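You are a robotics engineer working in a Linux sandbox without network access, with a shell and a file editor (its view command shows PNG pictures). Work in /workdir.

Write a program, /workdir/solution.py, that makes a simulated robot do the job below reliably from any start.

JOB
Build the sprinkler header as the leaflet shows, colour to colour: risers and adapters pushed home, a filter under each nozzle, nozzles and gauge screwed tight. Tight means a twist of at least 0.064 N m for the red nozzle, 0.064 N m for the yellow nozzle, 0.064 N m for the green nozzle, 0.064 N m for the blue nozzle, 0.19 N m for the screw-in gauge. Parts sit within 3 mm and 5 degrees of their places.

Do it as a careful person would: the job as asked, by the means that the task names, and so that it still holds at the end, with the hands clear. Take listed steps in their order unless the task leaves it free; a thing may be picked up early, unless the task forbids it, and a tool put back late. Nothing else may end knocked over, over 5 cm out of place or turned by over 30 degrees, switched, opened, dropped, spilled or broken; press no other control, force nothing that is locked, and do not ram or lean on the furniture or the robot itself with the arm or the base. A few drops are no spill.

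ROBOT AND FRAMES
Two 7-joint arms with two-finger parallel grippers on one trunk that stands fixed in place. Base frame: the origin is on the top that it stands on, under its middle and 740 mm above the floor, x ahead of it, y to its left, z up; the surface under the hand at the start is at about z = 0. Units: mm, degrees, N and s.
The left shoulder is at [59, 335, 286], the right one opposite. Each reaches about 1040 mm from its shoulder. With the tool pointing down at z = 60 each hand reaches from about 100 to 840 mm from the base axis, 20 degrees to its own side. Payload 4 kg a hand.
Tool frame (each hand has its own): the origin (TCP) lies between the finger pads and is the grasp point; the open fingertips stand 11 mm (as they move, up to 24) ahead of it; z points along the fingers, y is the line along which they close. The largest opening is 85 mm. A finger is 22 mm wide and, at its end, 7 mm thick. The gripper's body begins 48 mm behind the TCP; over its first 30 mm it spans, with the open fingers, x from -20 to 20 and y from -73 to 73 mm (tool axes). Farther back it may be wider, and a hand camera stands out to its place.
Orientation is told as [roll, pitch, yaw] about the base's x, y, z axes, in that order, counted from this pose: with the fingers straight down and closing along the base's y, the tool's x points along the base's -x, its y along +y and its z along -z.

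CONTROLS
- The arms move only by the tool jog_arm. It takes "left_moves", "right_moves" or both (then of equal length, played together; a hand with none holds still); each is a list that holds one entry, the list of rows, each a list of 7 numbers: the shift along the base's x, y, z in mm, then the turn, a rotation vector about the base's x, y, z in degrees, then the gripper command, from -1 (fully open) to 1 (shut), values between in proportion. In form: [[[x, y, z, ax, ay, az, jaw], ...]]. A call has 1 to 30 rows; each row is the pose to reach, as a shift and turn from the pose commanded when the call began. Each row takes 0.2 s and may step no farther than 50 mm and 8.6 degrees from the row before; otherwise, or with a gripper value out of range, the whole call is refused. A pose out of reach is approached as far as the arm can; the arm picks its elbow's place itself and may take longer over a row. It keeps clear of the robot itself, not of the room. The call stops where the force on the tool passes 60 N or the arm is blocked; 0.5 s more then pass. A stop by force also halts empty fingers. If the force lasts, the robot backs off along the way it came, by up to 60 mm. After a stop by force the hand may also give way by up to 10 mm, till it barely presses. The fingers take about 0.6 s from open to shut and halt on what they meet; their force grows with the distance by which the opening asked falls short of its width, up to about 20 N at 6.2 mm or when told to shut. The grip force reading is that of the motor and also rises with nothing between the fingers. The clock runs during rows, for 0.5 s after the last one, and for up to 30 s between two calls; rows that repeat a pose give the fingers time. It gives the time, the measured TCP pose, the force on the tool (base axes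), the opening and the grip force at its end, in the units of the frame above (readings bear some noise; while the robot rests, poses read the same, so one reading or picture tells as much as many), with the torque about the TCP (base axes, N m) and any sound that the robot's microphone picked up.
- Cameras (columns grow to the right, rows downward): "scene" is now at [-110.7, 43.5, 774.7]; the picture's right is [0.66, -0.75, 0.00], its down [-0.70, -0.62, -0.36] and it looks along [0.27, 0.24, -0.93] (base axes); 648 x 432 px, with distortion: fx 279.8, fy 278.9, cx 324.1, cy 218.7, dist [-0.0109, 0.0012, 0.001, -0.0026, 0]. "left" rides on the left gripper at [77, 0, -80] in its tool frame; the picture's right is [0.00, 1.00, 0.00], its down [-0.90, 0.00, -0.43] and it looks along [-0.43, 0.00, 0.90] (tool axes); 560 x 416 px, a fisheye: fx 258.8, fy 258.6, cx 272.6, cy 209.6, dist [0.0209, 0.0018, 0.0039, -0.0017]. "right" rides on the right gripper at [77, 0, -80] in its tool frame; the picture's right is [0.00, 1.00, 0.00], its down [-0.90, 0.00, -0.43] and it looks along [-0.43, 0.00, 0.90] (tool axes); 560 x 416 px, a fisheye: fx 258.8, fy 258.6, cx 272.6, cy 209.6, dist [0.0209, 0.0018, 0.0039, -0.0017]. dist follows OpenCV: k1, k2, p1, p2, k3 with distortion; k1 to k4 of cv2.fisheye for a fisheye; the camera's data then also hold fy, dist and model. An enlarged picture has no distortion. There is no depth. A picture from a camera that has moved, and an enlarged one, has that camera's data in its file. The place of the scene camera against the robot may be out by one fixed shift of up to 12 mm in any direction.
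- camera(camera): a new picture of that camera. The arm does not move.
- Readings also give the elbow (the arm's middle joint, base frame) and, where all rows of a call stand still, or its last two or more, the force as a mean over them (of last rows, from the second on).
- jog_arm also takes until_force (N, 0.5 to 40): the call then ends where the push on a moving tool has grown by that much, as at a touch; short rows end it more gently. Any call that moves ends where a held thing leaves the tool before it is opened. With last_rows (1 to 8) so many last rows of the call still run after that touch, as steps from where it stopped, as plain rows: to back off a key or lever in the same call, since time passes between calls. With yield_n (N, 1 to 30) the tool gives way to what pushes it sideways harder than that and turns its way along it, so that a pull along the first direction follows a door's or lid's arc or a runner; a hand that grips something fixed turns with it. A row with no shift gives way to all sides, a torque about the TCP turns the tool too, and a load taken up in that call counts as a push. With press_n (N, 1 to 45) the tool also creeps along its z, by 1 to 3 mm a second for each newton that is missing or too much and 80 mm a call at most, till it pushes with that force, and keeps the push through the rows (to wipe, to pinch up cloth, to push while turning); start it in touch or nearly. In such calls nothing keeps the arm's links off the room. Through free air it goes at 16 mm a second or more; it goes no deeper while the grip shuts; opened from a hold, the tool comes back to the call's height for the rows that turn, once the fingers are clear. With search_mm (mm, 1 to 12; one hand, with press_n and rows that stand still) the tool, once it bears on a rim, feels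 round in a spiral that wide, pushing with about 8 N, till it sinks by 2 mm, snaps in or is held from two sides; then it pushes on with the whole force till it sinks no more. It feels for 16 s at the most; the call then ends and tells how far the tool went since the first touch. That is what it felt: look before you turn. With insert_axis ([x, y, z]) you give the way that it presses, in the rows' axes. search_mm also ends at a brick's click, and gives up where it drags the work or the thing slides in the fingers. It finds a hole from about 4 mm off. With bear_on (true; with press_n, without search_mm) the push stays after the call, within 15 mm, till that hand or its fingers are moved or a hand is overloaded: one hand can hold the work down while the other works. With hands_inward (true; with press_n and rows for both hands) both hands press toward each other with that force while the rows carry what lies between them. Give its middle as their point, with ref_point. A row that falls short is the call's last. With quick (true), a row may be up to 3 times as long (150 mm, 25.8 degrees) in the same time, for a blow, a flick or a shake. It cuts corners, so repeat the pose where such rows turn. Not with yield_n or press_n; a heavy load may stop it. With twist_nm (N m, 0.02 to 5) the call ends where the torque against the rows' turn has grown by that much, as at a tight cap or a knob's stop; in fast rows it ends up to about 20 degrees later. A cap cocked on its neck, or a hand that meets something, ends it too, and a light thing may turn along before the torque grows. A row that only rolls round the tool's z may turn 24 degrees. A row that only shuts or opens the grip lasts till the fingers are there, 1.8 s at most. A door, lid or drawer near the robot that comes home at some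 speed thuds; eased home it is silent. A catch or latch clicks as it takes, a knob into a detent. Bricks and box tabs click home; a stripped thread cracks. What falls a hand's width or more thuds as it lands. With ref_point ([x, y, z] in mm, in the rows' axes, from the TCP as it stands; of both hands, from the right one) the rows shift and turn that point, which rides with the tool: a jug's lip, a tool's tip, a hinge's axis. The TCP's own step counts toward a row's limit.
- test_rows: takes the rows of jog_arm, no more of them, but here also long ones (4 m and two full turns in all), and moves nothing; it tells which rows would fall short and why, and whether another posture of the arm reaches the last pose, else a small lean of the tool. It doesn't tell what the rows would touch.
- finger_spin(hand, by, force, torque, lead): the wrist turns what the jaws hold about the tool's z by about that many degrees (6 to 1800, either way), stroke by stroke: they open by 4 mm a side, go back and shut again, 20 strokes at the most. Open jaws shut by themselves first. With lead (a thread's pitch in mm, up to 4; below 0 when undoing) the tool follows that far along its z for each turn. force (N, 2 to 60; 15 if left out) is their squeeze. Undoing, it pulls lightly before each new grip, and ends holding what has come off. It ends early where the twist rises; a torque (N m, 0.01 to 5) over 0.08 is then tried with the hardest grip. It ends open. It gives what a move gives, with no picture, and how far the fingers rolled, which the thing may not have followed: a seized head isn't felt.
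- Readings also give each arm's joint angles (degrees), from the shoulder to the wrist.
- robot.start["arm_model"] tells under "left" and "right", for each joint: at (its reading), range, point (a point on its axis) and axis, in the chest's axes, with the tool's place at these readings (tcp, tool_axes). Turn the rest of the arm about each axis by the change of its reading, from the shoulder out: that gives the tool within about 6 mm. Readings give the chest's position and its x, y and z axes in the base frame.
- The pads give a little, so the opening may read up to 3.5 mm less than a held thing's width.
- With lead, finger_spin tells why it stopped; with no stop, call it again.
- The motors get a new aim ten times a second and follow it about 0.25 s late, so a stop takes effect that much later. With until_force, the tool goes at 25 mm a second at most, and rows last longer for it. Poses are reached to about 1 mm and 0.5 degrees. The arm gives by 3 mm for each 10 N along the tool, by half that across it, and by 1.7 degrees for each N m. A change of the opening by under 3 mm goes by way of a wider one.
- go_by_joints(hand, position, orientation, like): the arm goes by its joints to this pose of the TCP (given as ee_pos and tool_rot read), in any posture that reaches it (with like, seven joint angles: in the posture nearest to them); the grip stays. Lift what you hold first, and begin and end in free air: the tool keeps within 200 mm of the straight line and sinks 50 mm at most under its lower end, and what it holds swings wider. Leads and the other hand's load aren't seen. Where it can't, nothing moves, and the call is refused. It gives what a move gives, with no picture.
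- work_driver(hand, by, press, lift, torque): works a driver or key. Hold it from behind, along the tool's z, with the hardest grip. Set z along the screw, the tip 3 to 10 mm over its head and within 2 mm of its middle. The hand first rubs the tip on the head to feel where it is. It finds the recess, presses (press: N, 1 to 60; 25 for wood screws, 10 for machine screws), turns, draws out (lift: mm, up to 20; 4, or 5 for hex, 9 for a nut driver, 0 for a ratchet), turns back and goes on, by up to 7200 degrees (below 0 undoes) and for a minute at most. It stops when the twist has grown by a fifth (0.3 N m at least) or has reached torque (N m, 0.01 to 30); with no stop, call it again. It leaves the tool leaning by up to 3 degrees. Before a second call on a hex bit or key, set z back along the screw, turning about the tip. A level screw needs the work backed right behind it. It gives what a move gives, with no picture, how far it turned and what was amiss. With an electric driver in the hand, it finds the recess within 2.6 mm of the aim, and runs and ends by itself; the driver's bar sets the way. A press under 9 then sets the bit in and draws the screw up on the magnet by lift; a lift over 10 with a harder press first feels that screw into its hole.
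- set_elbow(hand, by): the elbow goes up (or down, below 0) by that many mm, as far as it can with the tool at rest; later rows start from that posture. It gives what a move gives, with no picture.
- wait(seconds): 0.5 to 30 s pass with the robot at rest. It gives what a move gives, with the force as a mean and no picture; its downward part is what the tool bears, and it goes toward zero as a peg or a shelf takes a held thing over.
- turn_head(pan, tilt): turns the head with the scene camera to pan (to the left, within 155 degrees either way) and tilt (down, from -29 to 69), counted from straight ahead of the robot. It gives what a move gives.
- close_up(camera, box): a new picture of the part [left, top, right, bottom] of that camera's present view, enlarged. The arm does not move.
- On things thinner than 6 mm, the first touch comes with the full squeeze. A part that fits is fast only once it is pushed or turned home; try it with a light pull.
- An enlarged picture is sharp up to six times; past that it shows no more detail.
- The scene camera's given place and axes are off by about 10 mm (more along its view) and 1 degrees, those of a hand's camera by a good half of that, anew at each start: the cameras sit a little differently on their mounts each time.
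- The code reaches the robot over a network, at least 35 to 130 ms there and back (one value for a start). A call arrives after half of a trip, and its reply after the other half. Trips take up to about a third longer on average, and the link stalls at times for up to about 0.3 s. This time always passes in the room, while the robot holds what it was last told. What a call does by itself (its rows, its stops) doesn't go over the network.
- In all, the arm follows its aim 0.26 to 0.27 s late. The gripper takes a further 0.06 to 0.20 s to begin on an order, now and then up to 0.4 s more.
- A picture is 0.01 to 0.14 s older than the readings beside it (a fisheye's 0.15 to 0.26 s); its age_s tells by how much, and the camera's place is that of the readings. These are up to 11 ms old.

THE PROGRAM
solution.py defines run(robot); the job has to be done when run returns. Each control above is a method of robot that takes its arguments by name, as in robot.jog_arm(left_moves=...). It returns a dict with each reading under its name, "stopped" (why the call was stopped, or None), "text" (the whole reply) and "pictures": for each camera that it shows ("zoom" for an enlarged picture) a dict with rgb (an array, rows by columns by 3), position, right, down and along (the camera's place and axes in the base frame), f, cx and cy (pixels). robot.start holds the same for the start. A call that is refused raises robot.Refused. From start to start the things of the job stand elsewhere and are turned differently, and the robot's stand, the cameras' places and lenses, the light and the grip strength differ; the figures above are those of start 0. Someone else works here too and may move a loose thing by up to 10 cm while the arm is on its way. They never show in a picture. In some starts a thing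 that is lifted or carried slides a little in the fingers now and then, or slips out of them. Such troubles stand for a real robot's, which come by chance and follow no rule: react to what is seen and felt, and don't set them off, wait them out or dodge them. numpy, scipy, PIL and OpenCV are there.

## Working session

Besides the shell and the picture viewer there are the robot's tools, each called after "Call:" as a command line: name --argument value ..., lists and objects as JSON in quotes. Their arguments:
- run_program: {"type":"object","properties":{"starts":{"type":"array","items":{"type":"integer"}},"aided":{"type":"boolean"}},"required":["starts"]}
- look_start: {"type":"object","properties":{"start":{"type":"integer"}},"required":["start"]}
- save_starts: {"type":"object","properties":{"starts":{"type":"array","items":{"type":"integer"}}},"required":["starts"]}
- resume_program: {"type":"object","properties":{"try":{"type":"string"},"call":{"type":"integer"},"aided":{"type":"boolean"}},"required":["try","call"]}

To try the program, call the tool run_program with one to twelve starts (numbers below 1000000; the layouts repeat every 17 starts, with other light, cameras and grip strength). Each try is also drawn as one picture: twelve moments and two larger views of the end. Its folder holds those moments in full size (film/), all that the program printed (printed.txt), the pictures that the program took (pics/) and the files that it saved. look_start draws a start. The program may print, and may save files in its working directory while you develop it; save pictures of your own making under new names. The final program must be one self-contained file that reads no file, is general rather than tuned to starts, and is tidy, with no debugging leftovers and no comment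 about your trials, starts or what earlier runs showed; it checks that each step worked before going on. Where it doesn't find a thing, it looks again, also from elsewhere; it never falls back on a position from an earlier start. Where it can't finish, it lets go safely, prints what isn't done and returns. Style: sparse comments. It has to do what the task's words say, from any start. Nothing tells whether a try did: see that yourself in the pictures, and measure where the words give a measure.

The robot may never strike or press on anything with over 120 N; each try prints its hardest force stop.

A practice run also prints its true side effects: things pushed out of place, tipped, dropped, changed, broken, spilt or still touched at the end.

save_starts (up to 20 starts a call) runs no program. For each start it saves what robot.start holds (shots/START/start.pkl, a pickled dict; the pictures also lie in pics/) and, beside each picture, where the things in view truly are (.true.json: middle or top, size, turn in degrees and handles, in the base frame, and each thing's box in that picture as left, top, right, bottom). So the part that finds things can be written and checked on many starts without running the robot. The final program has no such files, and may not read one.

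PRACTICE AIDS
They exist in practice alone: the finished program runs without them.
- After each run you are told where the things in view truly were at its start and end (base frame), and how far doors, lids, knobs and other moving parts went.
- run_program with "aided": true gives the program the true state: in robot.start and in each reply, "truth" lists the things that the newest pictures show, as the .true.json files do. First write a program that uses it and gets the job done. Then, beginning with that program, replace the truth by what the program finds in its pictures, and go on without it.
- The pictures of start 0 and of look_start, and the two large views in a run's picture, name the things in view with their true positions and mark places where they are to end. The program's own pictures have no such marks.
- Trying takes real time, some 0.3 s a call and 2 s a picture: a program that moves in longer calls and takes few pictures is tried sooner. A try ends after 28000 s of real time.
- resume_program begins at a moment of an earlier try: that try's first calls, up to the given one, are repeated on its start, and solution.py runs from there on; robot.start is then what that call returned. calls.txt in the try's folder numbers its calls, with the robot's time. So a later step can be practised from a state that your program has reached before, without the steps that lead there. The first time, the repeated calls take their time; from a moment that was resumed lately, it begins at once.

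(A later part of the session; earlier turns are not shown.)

```bash
cd /workdir; cat dev/src/50_job.py
```

```text
# ---------------------------------------------------------------- the job

# along the manifold, yaw against it, distance
CALIBRATION_VIEWS = ((-70, 0, 170), (0, 0, 290), (-70, 180, 290), (0, 180, 170), (-35, 90, 180), (-70, 130, 280),
                     (0, 50, 180), (-35, 90, 280), (0, 130, 180), (-70, 50, 280))
HOVER = 45.0
EASY = 90.0  # the cost of a plan that is not worth bettering
CLEAR = 0.9  # the score of a match that needs no second look


@dataclass
class Plan:
    cost: float
    arm: Arm
    hold: Hold
    spare: float
    position: np.ndarray
    axes: np.ndarray
    target: tuple


class Job:
    def __init__(self, robot):
        self.rig = Rig(robot)
        self.dice = np.random.default_rng(0)
        self.reserve = 2.0
        self.bench = Bench(*self.find_manifold(), self.rig.posts)

    def find_manifold(self):
        for pan in (None, 0, 45, -45, 90, -90):
            if pan is not None:
                self.rig.turn_head(pan)
            score, middle, bearing = find_manifold(self.rig.scene(), (300, 80), (160, 480), range(0, 360, 5))
            if score > 1.7:
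                return middle, bearing
        raise Trouble('the manifold is not to be seen')

    def park(self, arm, blocks):
        """Takes the arm up and out to its own side."""
        y = min(self.bench.middle[1] + 530, 700) if arm.side == 'left' else min(self.bench.middle[1] - 450, -520)
        space = Space(arm, blocks)
        poses = [([x, y, 400.0], tool_axes(yaw)) for yaw in range(0, 360, 20) for x in (240, 280, 320)]
        pose = space.best_pose(columns(poses), arm.outline())
        if not pose:
            raise Trouble(f'no place of rest for the {arm.side} arm')
        try:
            space.travel(*pose[1:3])
        except NoWay as reason:
            raise Trouble(f'cannot make room: {reason}')
        arm.rest, arm.parked = arm.joints, True

    def go(self, arm, position, axes, blocks, lift=0.0):
        other = self.rig.other(arm)
        if not other.parked:
            self.park(other, blocks)
        try:
            Space(arm, blocks).travel(position + lift * UP, axes)
        except NoWay:
            arm.barred.append(arm.solve(position, axes)[0])
            raise

    def go_best(self, arm, choose, blocks, lift=0.0):
        """Goes to the best pose on offer to which there is a way; gives that pose or None."""
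        for _ in range(4):
            pose = choose()
            with suppress(NoWay):
                if pose:
                    self.go(arm, *pose[1:3], blocks, lift)
                return pose

    def look(self, arm, point, distance, blocks, **wishes):
        if self.go_best(arm, lambda: Space(arm, blocks).viewpoint(point, distance, **wishes), blocks):
            return arm.picture()

    def calibrate(self, arm, blocks):
        """Finds how the hand's camera sits, from close-ups of the sockets; gives the manifold's place and the views."""
        bench, close_ups, views = self.bench, [], []
        for along, yaw, distance in CALIBRATION_VIEWS:
            point = bench.middle + along * heading(bench.bearing) + OUTLET_TOP * UP
            whole = self.look(arm, point, distance, blocks, yaws=bench.bearing + yaw + np.array([0, -20, 20]))
            if not whole:
                continue
            views.append(whole)
            places = outlets(*find_manifold(whole, bench.middle, (50, 50), [bench.bearing])[1:])
            for i, top in enumerate(places + OUTLET_TOP * UP):
                if i and whole.shows(top, 30) and angle_between(whole.eye - top, UP) < 45:
                    close_ups.append((self.rig.close_up(arm.side, whole, top, 34), i, places[i]))
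            result = len(views) >= 5 and calibrate(close_ups, bench.middle, bench.bearing)
            if result:
                arm.fix = result[0]
                return result[1:], views
        raise Trouble(f'the sockets are not clear to the {arm.side} camera')

    def survey(self):
        """Each hand's camera looks over its side of the bench."""
        bench, views, places = self.bench, [], []
        scene_middle, blocks = bench.middle, bench.blocks(blind=True)
        arms = self.rig.arms[::1 if bench.middle[1] > 0 else -1]
        self.park(arms[1], blocks)
        for arm in arms:
            wide = [self.look(arm, bench.middle + arm.mirror * point, 330, blocks)
                    for point in ([-50, 300, 30], [-80, 70, 30])]
            place, near = self.calibrate(arm, blocks)
            places.append(place)
            for view in filter(None, wide + near):
                view.correct(arm.fix)
                views.append(view)
            self.park(arm, blocks)
        bench.middle, bench.bearing = (np.mean(values, 0) for values in zip(*places))
        scene = self.rig.scene()
        scene.correct(np.r_[(bench.middle - scene_middle) @ scene.axes, 0, 0, 0])
        bench.measure_depths(views + [scene])
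        bench.notice(views)

    def search(self, part):
        """Looks all over the bench, starting where the part was last."""
        bench, decoys = self.bench, []
        for arm in self.rig.arms:
            if not arm.parked and arm.ceiling(*arm.aim) < 260:
                self.park(arm, bench.blocks())
        last = bench.middle if part.foot is None else part.foot
        points = [bench.middle + [x, y, 0] + self.dice.uniform(-30, 30, 3)
                  for x in (-230, -80, 70) for y in range(-450, 601, 150)]
        for point in [last] + sorted(points, key=lambda point: np.linalg.norm(point - last)):
            for arm in sorted(self.rig.arms, key=lambda arm: arm.parked):
                view = self.look(arm, at_height(point, 20), 280, bench.blocks(blind=True))
                if view:
                    if self.find(arm, view, part, decoys):
                        return
                    break
        raise Trouble(f'the {part} is nowhere to be seen')

    def find(self, arm, view, part, decoys):
        """Takes a closer look at what may be the part in the view; gives whether it was found."""
        bench, sightings = self.bench, []
        bench.notice([view])
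        part.lost = True
        known = bench.likenesses(part)

        def wanted(point):
            return (bench.spans(point) and not known.hide(view.eye, point) and not self.rig.hides(view.eye, point)
                    and all(capsule_gaps(decoy[None], view.eye[None], point[None], 10.0) > 0 for decoy in decoys))

        for point in part.suspects(view, wanted, bench.over_rack)[:3]:
            near = arm.close_up(point, part.mark + 25)
            sightings.append((part.identify(near, point, bench.over_rack), near))
            if sightings[-1][0].score > CLEAR:
                break
        for found, near in sorted(sightings, key=lambda sighting: -sighting[0].score)[:2]:
            if (0.15 if part.colour else 0.4) < found.score <= CLEAR:
                found = self.second_look(arm, part, near, found)
                decoys.append(part.mark_of(found))
            if found.score > (0.55 if part.colour else 0.7) and known.gap(part.mark_of(found)[None]) > -5:
                bench.put(part, found.foot, found.axis)
                return True
        return False

    def second_look(self, arm, part, first, found):
        """Checks a doubtful match from another side; the part may lean on something."""
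        bench, mark = self.bench, part.mark_of(found)
        if not self.look(arm, mark + 15 * UP, 220, bench.blocks(blind=True), screen=bench.blocks(), unlike=first):
            return found
        second = arm.close_up(mark + 15 * UP, part.mark + 45)
        propped = part.propped([first, second], mark)
        resting = part.identify(second, part.mark_of(propped), bench.over_rack)
        agree = np.linalg.norm(part.mark_of(resting) - part.mark_of(propped)) < 6
        return resting if agree and resting.score > 0.8 * propped.score else propped

    def place_pose(self, arm, hold, target, blocks, since=None, reserve=0.0, limit=np.inf, screwing=False, extra=0.0):
        poses = hold.poses(*target)
        extra = extra + tilt_cost(np.degrees(np.arccos(np.clip(-poses[1][:, 2, 2], -1, 1))))
        if screwing:
            joints = arm.solve(*poses)[0]
            extra += 0.3 * np.maximum(np.abs(joints[:, 6] + 60 * arm.mirror[1]) - 70, 0)
            extra += 0.5 * np.maximum(np.abs(joints[:, 3] - 88) - 28, 0)
        return Space(arm, blocks, reserve).best_pose(poses, hand_points(hold.width + SPARE_OPENING), extra,
                                                     since=since, rise=HOVER + 20, limit=limit)

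    def plan(self, part, targets, outlet=None, finished=False, limit=np.inf, onward=None):
        """The cheapest way to take the part and give it one of the targets' feet and axes; or None.

        Earlier targets are preferred, and only those count from which there is a way `onward`.
        """
        @lru_cache(maxsize=None)
        def leads_on(i):
            before, (part.foot, part.axis) = (part.foot, part.axis), targets[i]
            found = not onward or onward()
            part.foot, part.axis = before
            return found

        round_part = self.bench.blocks(part, finished)
        round_foot = self.bench.blocks(part if outlet is None else outlet)
        best, floor = None, part.ground(part.foot, part.axis) + 1.1
        threaded, dead_ends = bool(part.kind.thread and outlet is not None), set()
        for (cost, hold, spare), arm in itertools.product(grasps(part), self.rig.arms):
            cost += 15 * arm.parked + 20 * (threaded and not hold.centred)
            to_come = 5 + tilt_cost(hold.lean) * (targets[0][1] is UP)
            if cost + to_come >= limit or not hold.serves(targets[0][1]):
                continue
            pick = Space(arm, round_part, self.reserve).best_pose(
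                hold.poses(part.foot, part.axis), hand_points(hold.width + spare),
                least=-0.5, floor=floor, rise=70, limit=limit - cost - to_come)
            for i, target in enumerate(targets if pick else ()):
                spent = cost + pick[0] + 30 * i / len(targets)
                place = spent + to_come < limit and i not in dead_ends and self.place_pose(
                    arm, hold, target, round_foot, pick[3], max(self.reserve, 0), limit - spent, threaded)
                if place and not leads_on(i):
                    dead_ends.add(i)
                elif place:
                    limit = spent + place[0]
                    best = Plan(limit, arm, hold, spare, *pick[1:3], target)
        return best

    def prepare(self, part, outlet, finished=False):
        """Stands the part up, or aside, till there is a plan for fitting it; gives that plan or None.

        With the other columns taken as `finished`, a part is also moved for the sake of a much easier plan.
        """
        bench = self.bench

        def fitting(limit):
            return self.plan(part, [(bench.seat(part.name, outlet), UP)], outlet, finished, limit)

        def raising(limit):
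            return self.plan(part, [(at_height(part.middle, 0), UP)], limit=limit)

        for _ in range(6):
            if part.lost:
                self.search(part)
            self.swing_mast(part)
            direct, plan = not part.tilt and fitting(np.inf), None
            for ease in (EASY, EASY + 50, np.inf):
                if not plan and direct and (direct.cost < ease + 20 or not finished):
                    return direct
                plan = plan or self.plan(part, bench.stands_for(part), onward=lambda: fitting(ease))
            if part.tilt and (not plan or plan.cost > EASY + 130):
                beds, limit = bench.beds_for(part), plan.cost - 60 if plan else np.inf
                plan = (self.plan(part, beds, limit=limit, onward=lambda: raising(EASY + 90)) or plan
                        or self.plan(part, beds, onward=lambda: raising(np.inf)))
            if plan:
                self.pick(plan)
                self.set_down(plan.arm, plan.target)
            elif not (self.make_room(part) or part.tilt and self.nudge(part)):
                return None

    def make_room(self, part):
        """Stands aside a neighbour that keeps the fingers from the part; gives whether there was one."""
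        bench = self.bench
        gaps = {other: Blocks(part.blocks()).gap(other.foot[None], enough=60) for other in bench.loose
                if other is not part and not other.lost and not other.tilt and not other.kind.racked}
        near = sorted((other for other in gaps if gaps[other] < 60), key=gaps.get)
        for other in near:
            other.lost = True
        helps = near and self.plan(part, [(part.foot, part.axis)])
        for other in near:
            other.lost = False
        for other in near if helps else ():
            plan = self.plan(other, bench.stands_for(other))
            if plan:
                self.pick(plan)
                self.set_down(plan.arm, plan.target)
                return True
        return False

    def swing_mast(self, part):
        """The bracket at the mast's foot turns with the head; it is swung away from a part beside it."""
        bearing = bearing_of(part.middle)
        if np.hypot(*part.middle[:2]) < 140 and abs(bearing - self.rig.pan) < 55:
            self.withdraw()
            self.rig.turn_head(bearing - np.copysign(75, bearing))

    def shove_needed(self, part, way):
        """How far a fallen part can go this way, at most till it can be gripped; and whether it then can."""
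        blocks, foot, free, enough = self.bench.blocks(part), part.foot, 0, False
        line = np.linspace(part.foot, part.top, 8) * [1, 1, 0]
        least = min(blocks.gap(line), part.shape.radius) - 1
        for distance in (15, 28, 42, 56, 70, 90, 130, 180):
            if enough or blocks.gap(line + distance * way) < least:
                break
            free, part.foot = distance, foot + (distance - 6) * way
            enough = self.plan(part, [(part.foot, part.axis)])
        part.foot = foot
        return free, bool(enough)

    def nudge(self, part):
        """Pushes or rolls a fallen part out of a tight spot with the shut fingertips; gives whether it could try."""
        blocks, options = self.bench.blocks(part), []
        for quarter in range(4):
            way = heading(bearing_of(part.axis) + 90 * quarter)
            distance, enough = self.shove_needed(part, way)
            cost = 2 * distance if enough else 800 + self.dice.uniform(0, 200)
            for (position, axes, rate, idle, most), arm in itertools.product(shoves(part, way), self.rig.arms):
                space = Space(arm, blocks, min(self.reserve, 0))
                length, strain = space.stroke(position, axes, way, idle + min(distance, most) / rate)
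                gain = rate * (length - idle)
                if gain > 5:
                    strain += tilt_cost(angle_between(axes[:, 2], -UP)) / 2 + 60 * distance / gain
                    options.append((cost + strain, arm, position, axes, length * way, rate < 1))
< truncated lines 299-324 >
....score < 1.2 * part.kind.sure:
            found = ranked([found, part.identify(view, part.mark_of(found), self.bench.over_rack)])[0]
        if found.score < 0.65 * part.kind.sure or angle_between(found.axis, part.axis) > 30:
            part.lost = True
            raise Trouble(f'the {part} is not as it was')
        self.bench.put(part, found.foot, found.axis, 120)

    def pick(self, plan):
        bench, arm, hold, part = self.bench, plan.arm, plan.hold, plan.hold.part
        bearing, others = bearing_of(part.axis), bench.blocks(part)
        lowest = (plan.position + hand_points(40) @ plan.axes.T)[:, 2].min()
        rise = (max(66, *(block[3] + 20 for block in part.blocks())) - lowest) * UP
        eye = plan.position + rise + plan.axes @ arm.camera_at
        mark = part.mark_of(part)
        arm.grip(hold.width + plan.spare)
        aside = others.hide(eye, mark, 3) and self.look(arm, mark, 170, bench.blocks(), screen=others)
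        if aside:
            self.locate(arm, part)
        self.go(arm, plan.position, plan.axes, bench.blocks(), rise[2])
        if not aside:
            self.locate(arm, part)
        axes = turn((bearing_of(part.axis) - bearing) * (0 < part.tilt < 180) * UP) @ plan.axes
        position = part.foot + hold.along * part.axis - axes @ hold.pinch
        if bench.blocks(part).gap(position + arm.outline() @ axes.T, 1) < min(self.reserve, 0) - 1.5:
            raise Trouble(f'something is in the way beside the {part}')
        arm.move(position + rise, axes, settle=1)
        arm.trim(position + rise)
        if not arm.slide(arm.aim[0] - rise + 3 * UP, step=5, until_force=8):
            arm.trim(position)
            arm.grip(0)
        if arm.opening or not hold.fits(arm.gap):
            part.lost = True
            raise Trouble(f'the fingers missed the {part}')
        bench.loose.remove(part)
        arm.load = hold
        if not hold.endwise:
            hold = arm.load = replace(hold, foot=(part.foot - arm.position) @ arm.axes * [1, 0, 1],
                                      axis=unit(part.axis @ arm.axes * [1, 0, 1]))
            found, hold = hold.seen(arm.view_load(), arm.position, arm.axes, part.looks(part.foot, part.axis), 4)
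            if found.edge > 0.3:
                arm.load = hold
        arm.move(arm.aim[0] + 25 * UP, step=8, settle=0)

    def check_hold(self, arm):
        """Measures how the part sits in the fingers; gives whether that is still much as it was."""
        before = arm.load
        if not arm.holding:
            raise Trouble(f'the {before.part} has slipped out')
        if not before.endwise:
            found, hold = before.follow(arm.view_load(), arm.position, arm.axes)
            if found.edge > 0.3:
                arm.load = hold
        return np.linalg.norm(arm.load.foot - before.foot) < 5 and abs(arm.load.lean - before.lean) < 5

    def hover(self, arm, target, entry=0.0, outlet=None):
        """Brings the held part over the target; gives the tool's position and axes that put it there."""
        part, blocks = arm.load.part, self.bench.blocks(outlet)
        screwing = part.kind.thread and outlet is not None
        for _ in range(3):
            pose = self.go_best(arm, lambda: self.place_pose(arm, arm.load, target, blocks, screwing=screwing),
                                self.bench.blocks(), max(entry + HOVER, 66 - target[0][2]))
            if not pose:
                raise Trouble(f'no room to put the {part} down')
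            if self.check_hold(arm):
                return min(zip(*arm.load.poses(*target)), key=lambda each: np.abs(each[1] - pose[2]).sum())
        raise Trouble(f'the {part} keeps sliding in the fingers')

    def lower(self, arm, position, axes, entry=0.0, short=2.5):
        """Lowers the held part to at most `short` of the position, through an opening `entry` higher up."""
        foot = position + axes @ arm.load.foot
        arm.move(position + (entry + 5) * UP, axes, step=10)
        arm.trim(foot + (entry + 5) * UP, arm.load.foot)
        arm.press(entry + 11, 4)
        if entry and arm.holding and arm.foot[2] > foot[2] + short:
            arm.jog(np.zeros((2, 6)), press_n=10, search_mm=4, insert_axis=[0, 0, -1])
            if arm.foot[2] > foot[2] + short:
                raise Trouble(f'the {arm.load.part} is caught on the rim')
        if not arm.holding:
            raise Trouble(f'the {arm.load.part} has slipped out')

    def let_go(self, arm, width):
        arm.load = None
        arm.grip(width + SPARE_OPENING)
        arm.move(arm.aim[0] + 45 * UP, step=15)

    def set_down(self, arm, target):
        self.lower(arm, *self.hover(arm, target))
        part = arm.load.part
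        self.bench.loose.insert(0, part)
        self.bench.put(part, *target)
        part.lost = bool(part.tilt)
        self.let_go(arm, arm.load.width)

    def fit(self, arm, outlet):
        bench, part, kind = self.bench, arm.load.part, arm.load.part.kind
        seat, entry = bench.seat(part.name, outlet), kind.overlap - kind.thread
        position, axes = self.hover(arm, (seat + kind.thread * UP, UP), entry, outlet)
        shape, below = bench.mouth(outlet)
        found = match(arm.close_up(below + shape.length * UP, 35), shape, below, 8)
        offset = found.foot - below if max(found.edge, found.ring) > 0.35 else 0
        self.lower(arm, position + offset, axes, entry, entry - 2.5 if kind.snaps else 2.5)
        if bench.stacks[outlet]:
            arm.trim(at_height(seat, arm.foot[2]), arm.load.foot)
        hold, arm.load = arm.load, None
        bench.mount(part, outlet)
        if kind.snaps:
            arm.press((arm.position + arm.axes @ hold.foot - seat)[2] + 9, 22)
            part.home = self.rig.heard('snap')
            arm.move(arm.position)
        elif not kind.thread:
            part.home = (arm.position + arm.axes @ hold.foot - seat)[2] < 2
        elif hold.centred:
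            self.screw(arm, part, outlet, 720)
        self.let_go(arm, kind.width)

    def reach_over(self, part, outlet, opening, leans, screwing=False, extra=0.0):
        """Brings a hand over a part that stands on an outlet; gives the arm and the position that grips it."""
        options = []
        for arm, lean in itertools.product(self.rig.arms, leans):
            pose = self.place_pose(arm, Hold.by_top(part, lean), (part.foot, UP), self.bench.blocks(outlet),
                                   screwing=screwing, extra=extra)
            if pose:
                options.append((pose[0] + 20 * arm.parked + 10 * abs(lean), arm, *pose[1:3]))
        if not options:
            raise Trouble(f'the {part} cannot be reached')
        _, arm, position, axes = min(options, key=lambda option: option[0])
        arm.grip(opening)
        self.go(arm, position, axes, self.bench.blocks(), HOVER)
        return arm, position

    def grip_top(self, part, outlet, **preference):
        arm, position = self.reach_over(part, outlet, part.kind.width + SPARE_OPENING, (0, 2, -2, 4, -4), **preference)
        arm.move(position, step=5, until_force=8)
        arm.trim(position)
        arm.grip(0)
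        return arm

    def screw(self, arm, part, outlet, degrees):
        stop, rolled = arm.spin(degrees, part.kind.torque * (1 if degrees > 0 else 3))
        part.turned = max(part.turned + np.sign(degrees) * rolled, 0)
        part.tight = degrees > 0 and bool(stop) and arm.resists(0.9 * part.kind.torque)
        part.foot = self.bench.seat(part.name, outlet) + max(part.kind.thread - LEAD * part.turned / 360, 0) * UP

    def tighten(self, part, outlet):
        """Screws the part on in spells; a push before each keeps the column under it home."""
        for _ in range(5):
            if not part.tight:
                arm = self.grip_top(part, outlet, screwing=True)
                arm.press(9, min(part.kind.push, 18))
                arm.move(arm.position)
                self.screw(arm, part, outlet, 720)
                self.let_go(arm, part.kind.width)
        part.foot = self.bench.seat(part.name, outlet)
        part.home = self.tamp(part, outlet) and part.tight
        if part.tight and not part.home:
            arm = self.grip_top(part, outlet, screwing=True)
            self.screw(arm, part, outlet, -min(part.turned + 60, 720))
            self.let_go(arm, part.kind.width)

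    def tamp(self, part, outlet):
        """Pushes on the part's top with the shut fingertips; gives whether it is down."""
        arm, _ = self.reach_over(part, outlet, 0, (0, 10, -10, 20, -20, 30))
        tip = fingertip(arm.axes)
        arm.move(part.top + 18 * UP - arm.aim[1] @ tip)
        arm.trim(part.top + 18 * UP, tip)
        arm.press(32, part.kind.push)
        miss = (arm.position + arm.axes @ tip - part.top)[2]
        arm.move(arm.aim[0] + 30 * UP)
        return abs(miss) < 2.5

    def straighten(self, part, outlet):
        """Takes up the play of a column by shutting the fingers on its top, along the way that it leans."""
        for _ in range(4):
            off = self.sight(part, outlet).foot - part.foot
            if np.linalg.norm(off) < 1.1:
                return
            across = np.abs(np.cos(np.radians(YAWS - bearing_of(off))))
            self.let_go(self.grip_top(part, outlet, extra=50 * across), part.kind.width)
        if np.linalg.norm(off) > 2.5:
            raise Trouble(f'the column under the {part} leans')

    def seen_on(self, part, outlet):
        """The part's match on its outlet, as seen by the hand at work or else from several sides; or None."""
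        foot = self.bench.seat(part.name, outlet) if part.lost else part.foot
        top = foot + part.shape.length * UP
        arm = min(self.rig.arms, key=lambda arm: arm.parked)
        for yaw in (None, 0, 120, 240):
            if yaw is None or self.look(arm, top, 170, self.bench.blocks(), yaws=range(yaw, yaw + 120, 15)):
                found = match(arm.close_up(top, 40), part.crown, foot, 8)
                if found.score > 0.6:
                    return found

    def sight(self, part, outlet):
        found = self.seen_on(part, outlet)
        if not found:
            self.bench.lose(self.bench.stacks[outlet].pop())
            raise Trouble(f'the {part} did not stay on')
        return found

    def fell_in(self, part, outlet):
        """Whether a part that was lost over its outlet stands there."""
        if not part.lost or part.foot is None:
            return False
        return np.hypot(*(part.foot - self.bench.seat(part.name, outlet))[:2]) < 20 and self.seen_on(part, outlet)

    def clear_way(self, name, colour, outlet):
        """A part that would be hard to take from between the finished columns is stood aside first."""
        self.empty_hands()
        self.prepare(self.bench.loose_part(name, colour), outlet, finished=True)

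    def step(self, name, colour, outlet):
        self.empty_hands()
        bench, stack = self.bench, self.bench.stacks[outlet]
        if not stack or stack[-1].name != name:
            part = bench.loose_part(name, colour)
            if self.fell_in(part, outlet):
                bench.loose.remove(part)
                bench.mount(part, outlet)
            else:
                plan = self.prepare(part, outlet)
                if not plan:
                    part.lost, self.reserve = True, max(self.reserve - 3, -7)
                    raise Trouble(f'the {part} cannot be reached')
                self.pick(plan)
                self.fit(plan.arm, outlet)
        part = stack[-1]
        self.sight(part, outlet)
        if not part.home:
            if part.kind.thread:
                self.tighten(part, outlet)
            else:
                part.home = self.tamp(part, outlet)
            self.sight(part, outlet)
            if not part.home:
                raise Trouble(f'the {part} is not home')
        if name == 'nozzle':
            self.straighten(part, outlet)

    def recover(self):
        """Takes note of what has left the fingers, and frees them of anything that they do not carry."""
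        for arm in self.rig.arms:
            if arm.load and not arm.holding:
                arm.load.part.foot = at_height(arm.foot, 0)
                self.bench.lose(arm.load.part)
                arm.load = None
            elif not arm.parked and arm.goal is not None:
                arm.shunned.append(arm.goal)
            if not arm.load and not arm.parked and not arm.opening:
                arm.grip(arm.gap + SPARE_OPENING)

    def empty_hands(self):
        bench = self.bench
        for arm in self.rig.arms:
            if arm.load:
                targets = bench.stands_for(arm.load.part)[:15] + bench.beds_for(arm.load.part)
                poses = [arm.load.serves(target[1]) and self.place_pose(arm, arm.load, target, bench.blocks())
                         for target in targets]
                if not any(poses):
                    raise Trouble(f'no place for the {arm.load.part}')
                costs = [pose[0] + i + 80 * (i >= 15) if pose else np.inf for i, pose in enumerate(poses)]
                self.set_down(arm, targets[np.argmin(costs)])

    def abandon(self):
        """Lowers whatever is still held till it touches, and lets it go."""
        for arm in self.rig.arms:
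            if arm.load:
                arm.slide(at_height(arm.aim[0], 0), step=5, until_force=4)
                self.let_go(arm, arm.load.width)

    def withdraw(self):
        for arm in self.rig.arms:
            if not arm.parked:
                self.park(arm, self.bench.blocks())

    def persist(self, action, *arguments, tries=3):
        """Repeats an action till it goes through; gives whether it did."""
        self.reserve = 2.0
        for arm in self.rig.arms:
            arm.shunned, arm.barred = [], []
        for _ in range(tries):
            try:
                action(*arguments)
                return True
            except (Trouble, ValueError, self.rig.robot.Refused) as trouble:
                print(f'Setback: {trouble}.')
                self.recover()
        return False

    def build(self):
        """Gives the steps that are left undone."""
        steps = list(STEPS)
        if self.persist(self.survey):
            for step in STEPS:
                if not KINDS[step[0]].racked:
                    self.persist(self.clear_way, *step, tries=4)
            while steps and self.persist(self.step, *steps[0], tries=10):
                steps.pop(0)
        if not self.persist(self.empty_hands):
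            self.persist(self.abandon)
        self.persist(self.withdraw)
        return steps


def run(robot):
    try:
        undone = Job(robot).build()
    except Trouble as trouble:
        print(f'Cannot begin: {trouble}.')
        undone = STEPS
    if undone:
        print('Not done:', ', '.join(f'{ORDER[outlet - 1]} {name}' if outlet else name for name, _, outlet in undone))
    else:
        print('The header is built.')
```

View /workdir/runs/031_start1703/film.png

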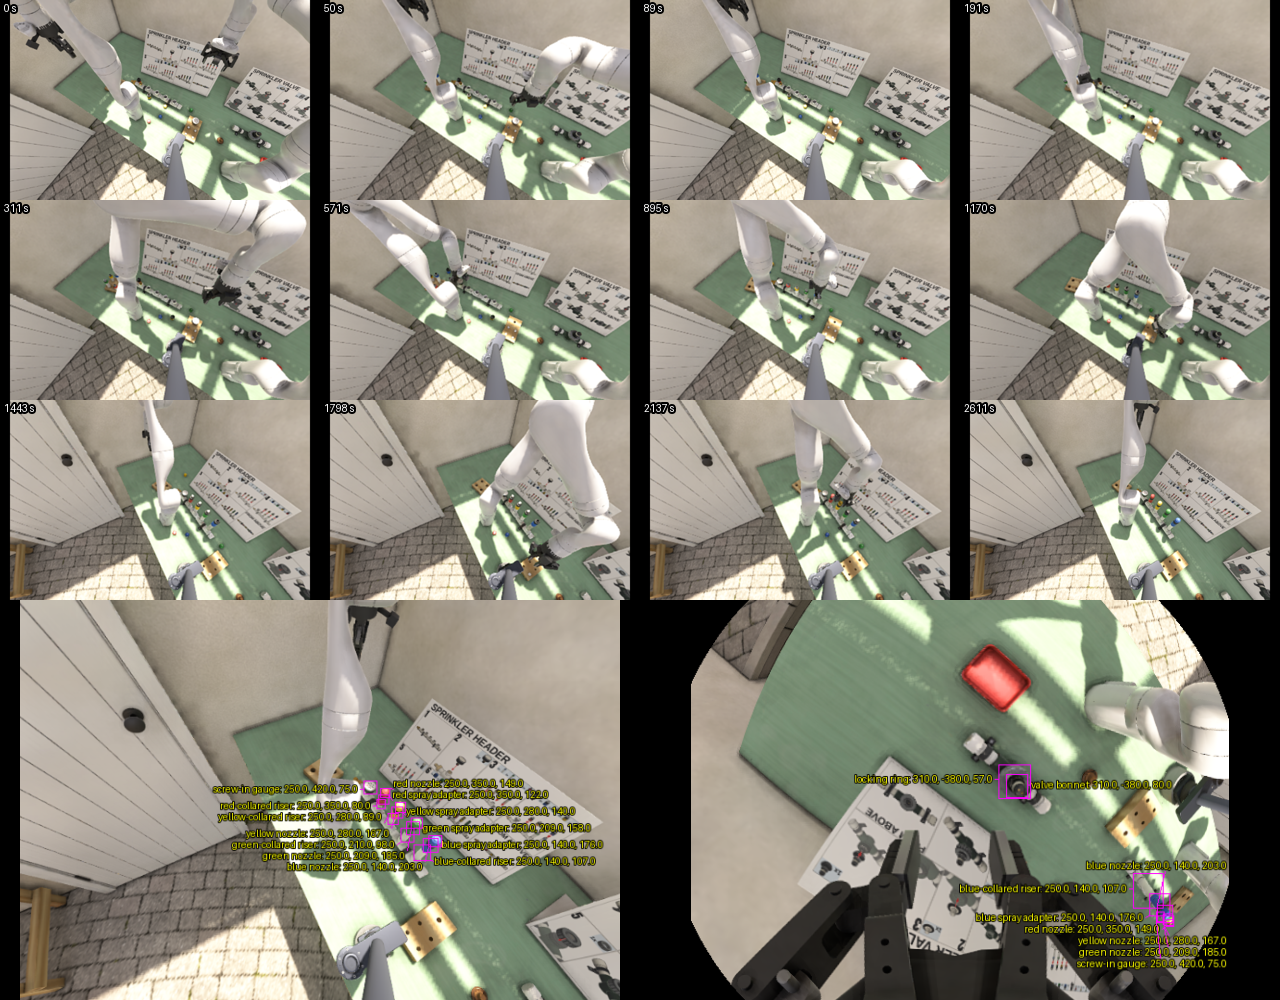

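View /workdir/runs/031_start1707/film.png

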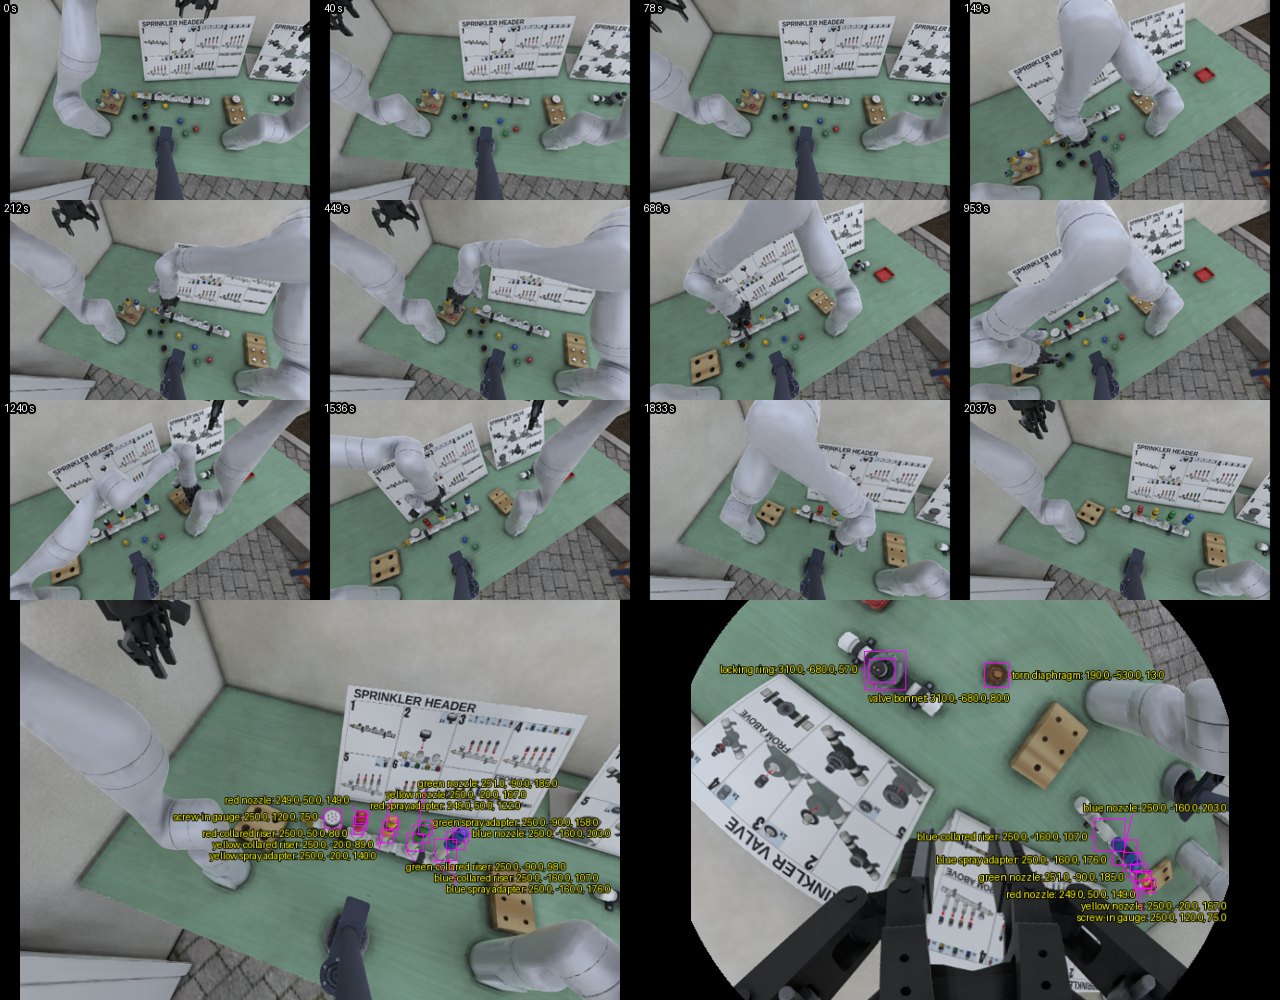

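View /workdir/runs/031_start1701/film.png

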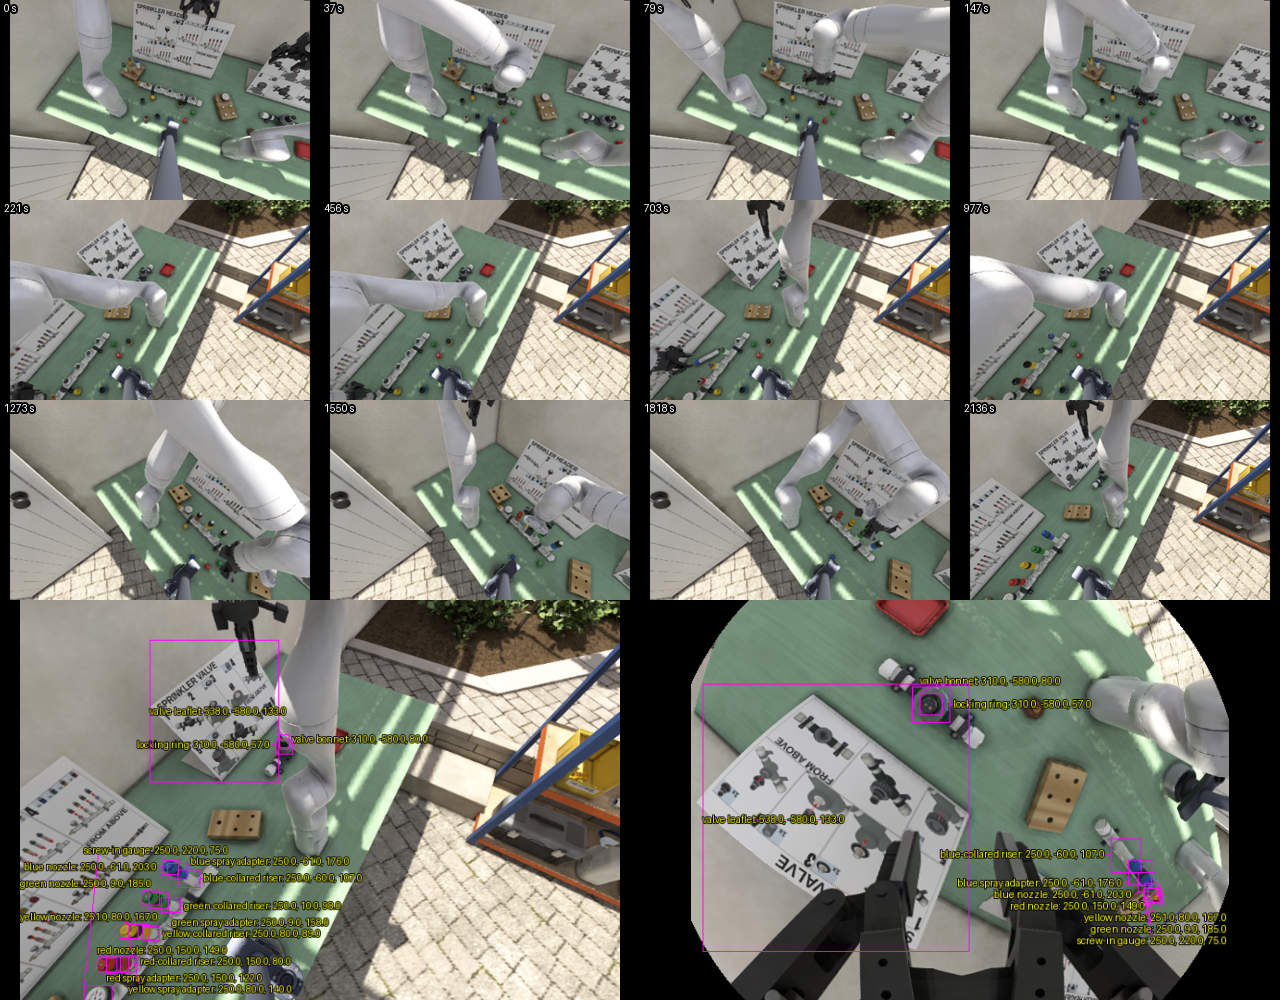

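```bash
cd /workdir; grep -n "#" solution.py | head -60; echo; grep -n -E "open\(|pickle|truth|imwrite|\.save\(|environ|import " solution.py; echo; grep -n "print(" solution.py; python -m py_compile solution.py && echo compiles; grep -n -A22 "def spin" solution.py; grep -n -A18 "def resists" solution.py; grep -n "torque" solution.py
```

```text
64:# ---------------------------------------------------------------- cameras
67:# hue, its spread, range of saturation, range of value
183:# ---------------------------------------------------------------- finding things
360:# paint, weight, height, places along and across the manifold; it is measured from its middle towards the brass end
419:# ---------------------------------------------------------------- the parts
432:    width: float  # between the fingers
433:    reach: float  # of the fingertips below its top
434:    overlap: float  # of its foot with what it is fitted to
435:    sure: float  # the least score of a true sighting
436:    push: float  # with which it is pressed home
437:    tilts: tuple  # at which it can rest
438:    racked: float = 0.0  # height of its foot in a rack
439:    thread: float = 0.0  # how much of the overlap is screwed
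482:    seen_from: float = np.inf  # how far off the camera was that gave its place
491:        # how far from the foot its first paint is
765:# ---------------------------------------------------------------- arms
1023:# ---------------------------------------------------------------- planning
1199:# ---------------------------------------------------------------- the bench
1203:# what is kept free for the job to the right: from where it begins, seen from the manifold; half width and height
1378:# ---------------------------------------------------------------- the job
1380:# along the manifold, yaw against it, distance
1384:EASY = 90.0  # the cost of a plan that is not worth bettering
1385:CLEAR = 0.9  # the score of a match that needs no second look

5:import itertools
6:from contextlib import suppress
7:from dataclasses import dataclass, field, replace
8:from functools import cached_property, lru_cache
10:import cv2
11:import numpy as np
12:from scipy.optimize import least_squares
13:from scipy.spatial.distance import cdist
14:from scipy.spatial.transform import Rotation

1985:                print(f'Setback: {trouble}.')
2008:        print(f'Cannot begin: {trouble}.')
2011:        print('Not done:', ', '.join(f'{ORDER[outlet - 1]} {name}' if outlet else name for name, _, outlet in undone))
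2013:        print('The header is built.')
compiles
933:    def spin(self, degrees, torque):
934-        """Gives why the turning ended early, if it did, and how far the fingers rolled."""
935-        reply = self.rig.call('finger_spin', hand=self.side, by=degrees, force=30, torque=torque,
936-                              lead=float(np.sign(degrees)) * (LEAD + 0.5))
937-        self.aim, self.opening = (self.position, self.axes), self.gap
938-        return reply['stopped'], abs(reply.get('fingers rolled', 0.0))
939-
940-    def resists(self, torque):
941-        """Whether what is between the fingers withstands a slow clockwise twist of this size."""
942-        self.grip(0)
943-        return 'torque' in (self.jog([np.r_[0, 0, 0, -angle * UP] for angle in range(2, 21, 2)], twist_nm=torque) or '')
944-
945-    def grip(self, opening):
946-        self.opening = float(np.clip(opening, 0, FULL_GAP))
947-        self.jog([np.zeros(6)])
948-
949-    def swing(self, position, axes):
950-        angles = Rotation.from_matrix(axes @ FLIP).as_euler('xyz', degrees=True)
951-        self.parked = False
952-        try:
953-            reply = self.rig.call('go_by_joints', hand=self.side, position=position.tolist(),
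954-                                  orientation=angles.tolist(), like=self.solve(position, axes)[0].tolist())
955-        except self.rig.robot.Refused as refusal:
940:    def resists(self, torque):
941-        """Whether what is between the fingers withstands a slow clockwise twist of this size."""
942-        self.grip(0)
943-        return 'torque' in (self.jog([np.r_[0, 0, 0, -angle * UP] for angle in range(2, 21, 2)], twist_nm=torque) or '')
944-
945-    def grip(self, opening):
946-        self.opening = float(np.clip(opening, 0, FULL_GAP))
947-        self.jog([np.zeros(6)])
948-
949-    def swing(self, position, axes):
950-        angles = Rotation.from_matrix(axes @ FLIP).as_euler('xyz', degrees=True)
951-        self.parked = False
952-        try:
953-            reply = self.rig.call('go_by_joints', hand=self.side, position=position.tolist(),
954-                                  orientation=angles.tolist(), like=self.solve(position, axes)[0].tolist())
955-        except self.rig.robot.Refused as refusal:
956-            raise NoWay(f'the {self.side} arm cannot go there ({refusal})')
957-        self.aim = self.position, self.axes
958-        if reply['stopped'] or np.linalg.norm(self.position - position) > 5:
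440:    torque: float = 0.0
445:    'gauge': Kind(42.8, 18.5, 9.5, 0.8, 5, (0, 54, 90, 180), racked=22.0, thread=8.5, torque=0.28),
449:    'nozzle': Kind(24.4, 17.5, 18.0, 0.75, 22, (0, 90, 180), thread=4.8, torque=0.076),
933:    def spin(self, degrees, torque):
935:        reply = self.rig.call('finger_spin', hand=self.side, by=degrees, force=30, torque=torque,
940:    def resists(self, torque):
943:        return 'torque' in (self.jog([np.r_[0, 0, 0, -angle * UP] for angle in range(2, 21, 2)], twist_nm=torque) or '')
1839:        stop, rolled = arm.spin(degrees, part.kind.torque * (1 if degrees > 0 else 3))
1841:        part.tight = degrees > 0 and bool(stop) and arm.resists(0.9 * part.kind.torque)
```

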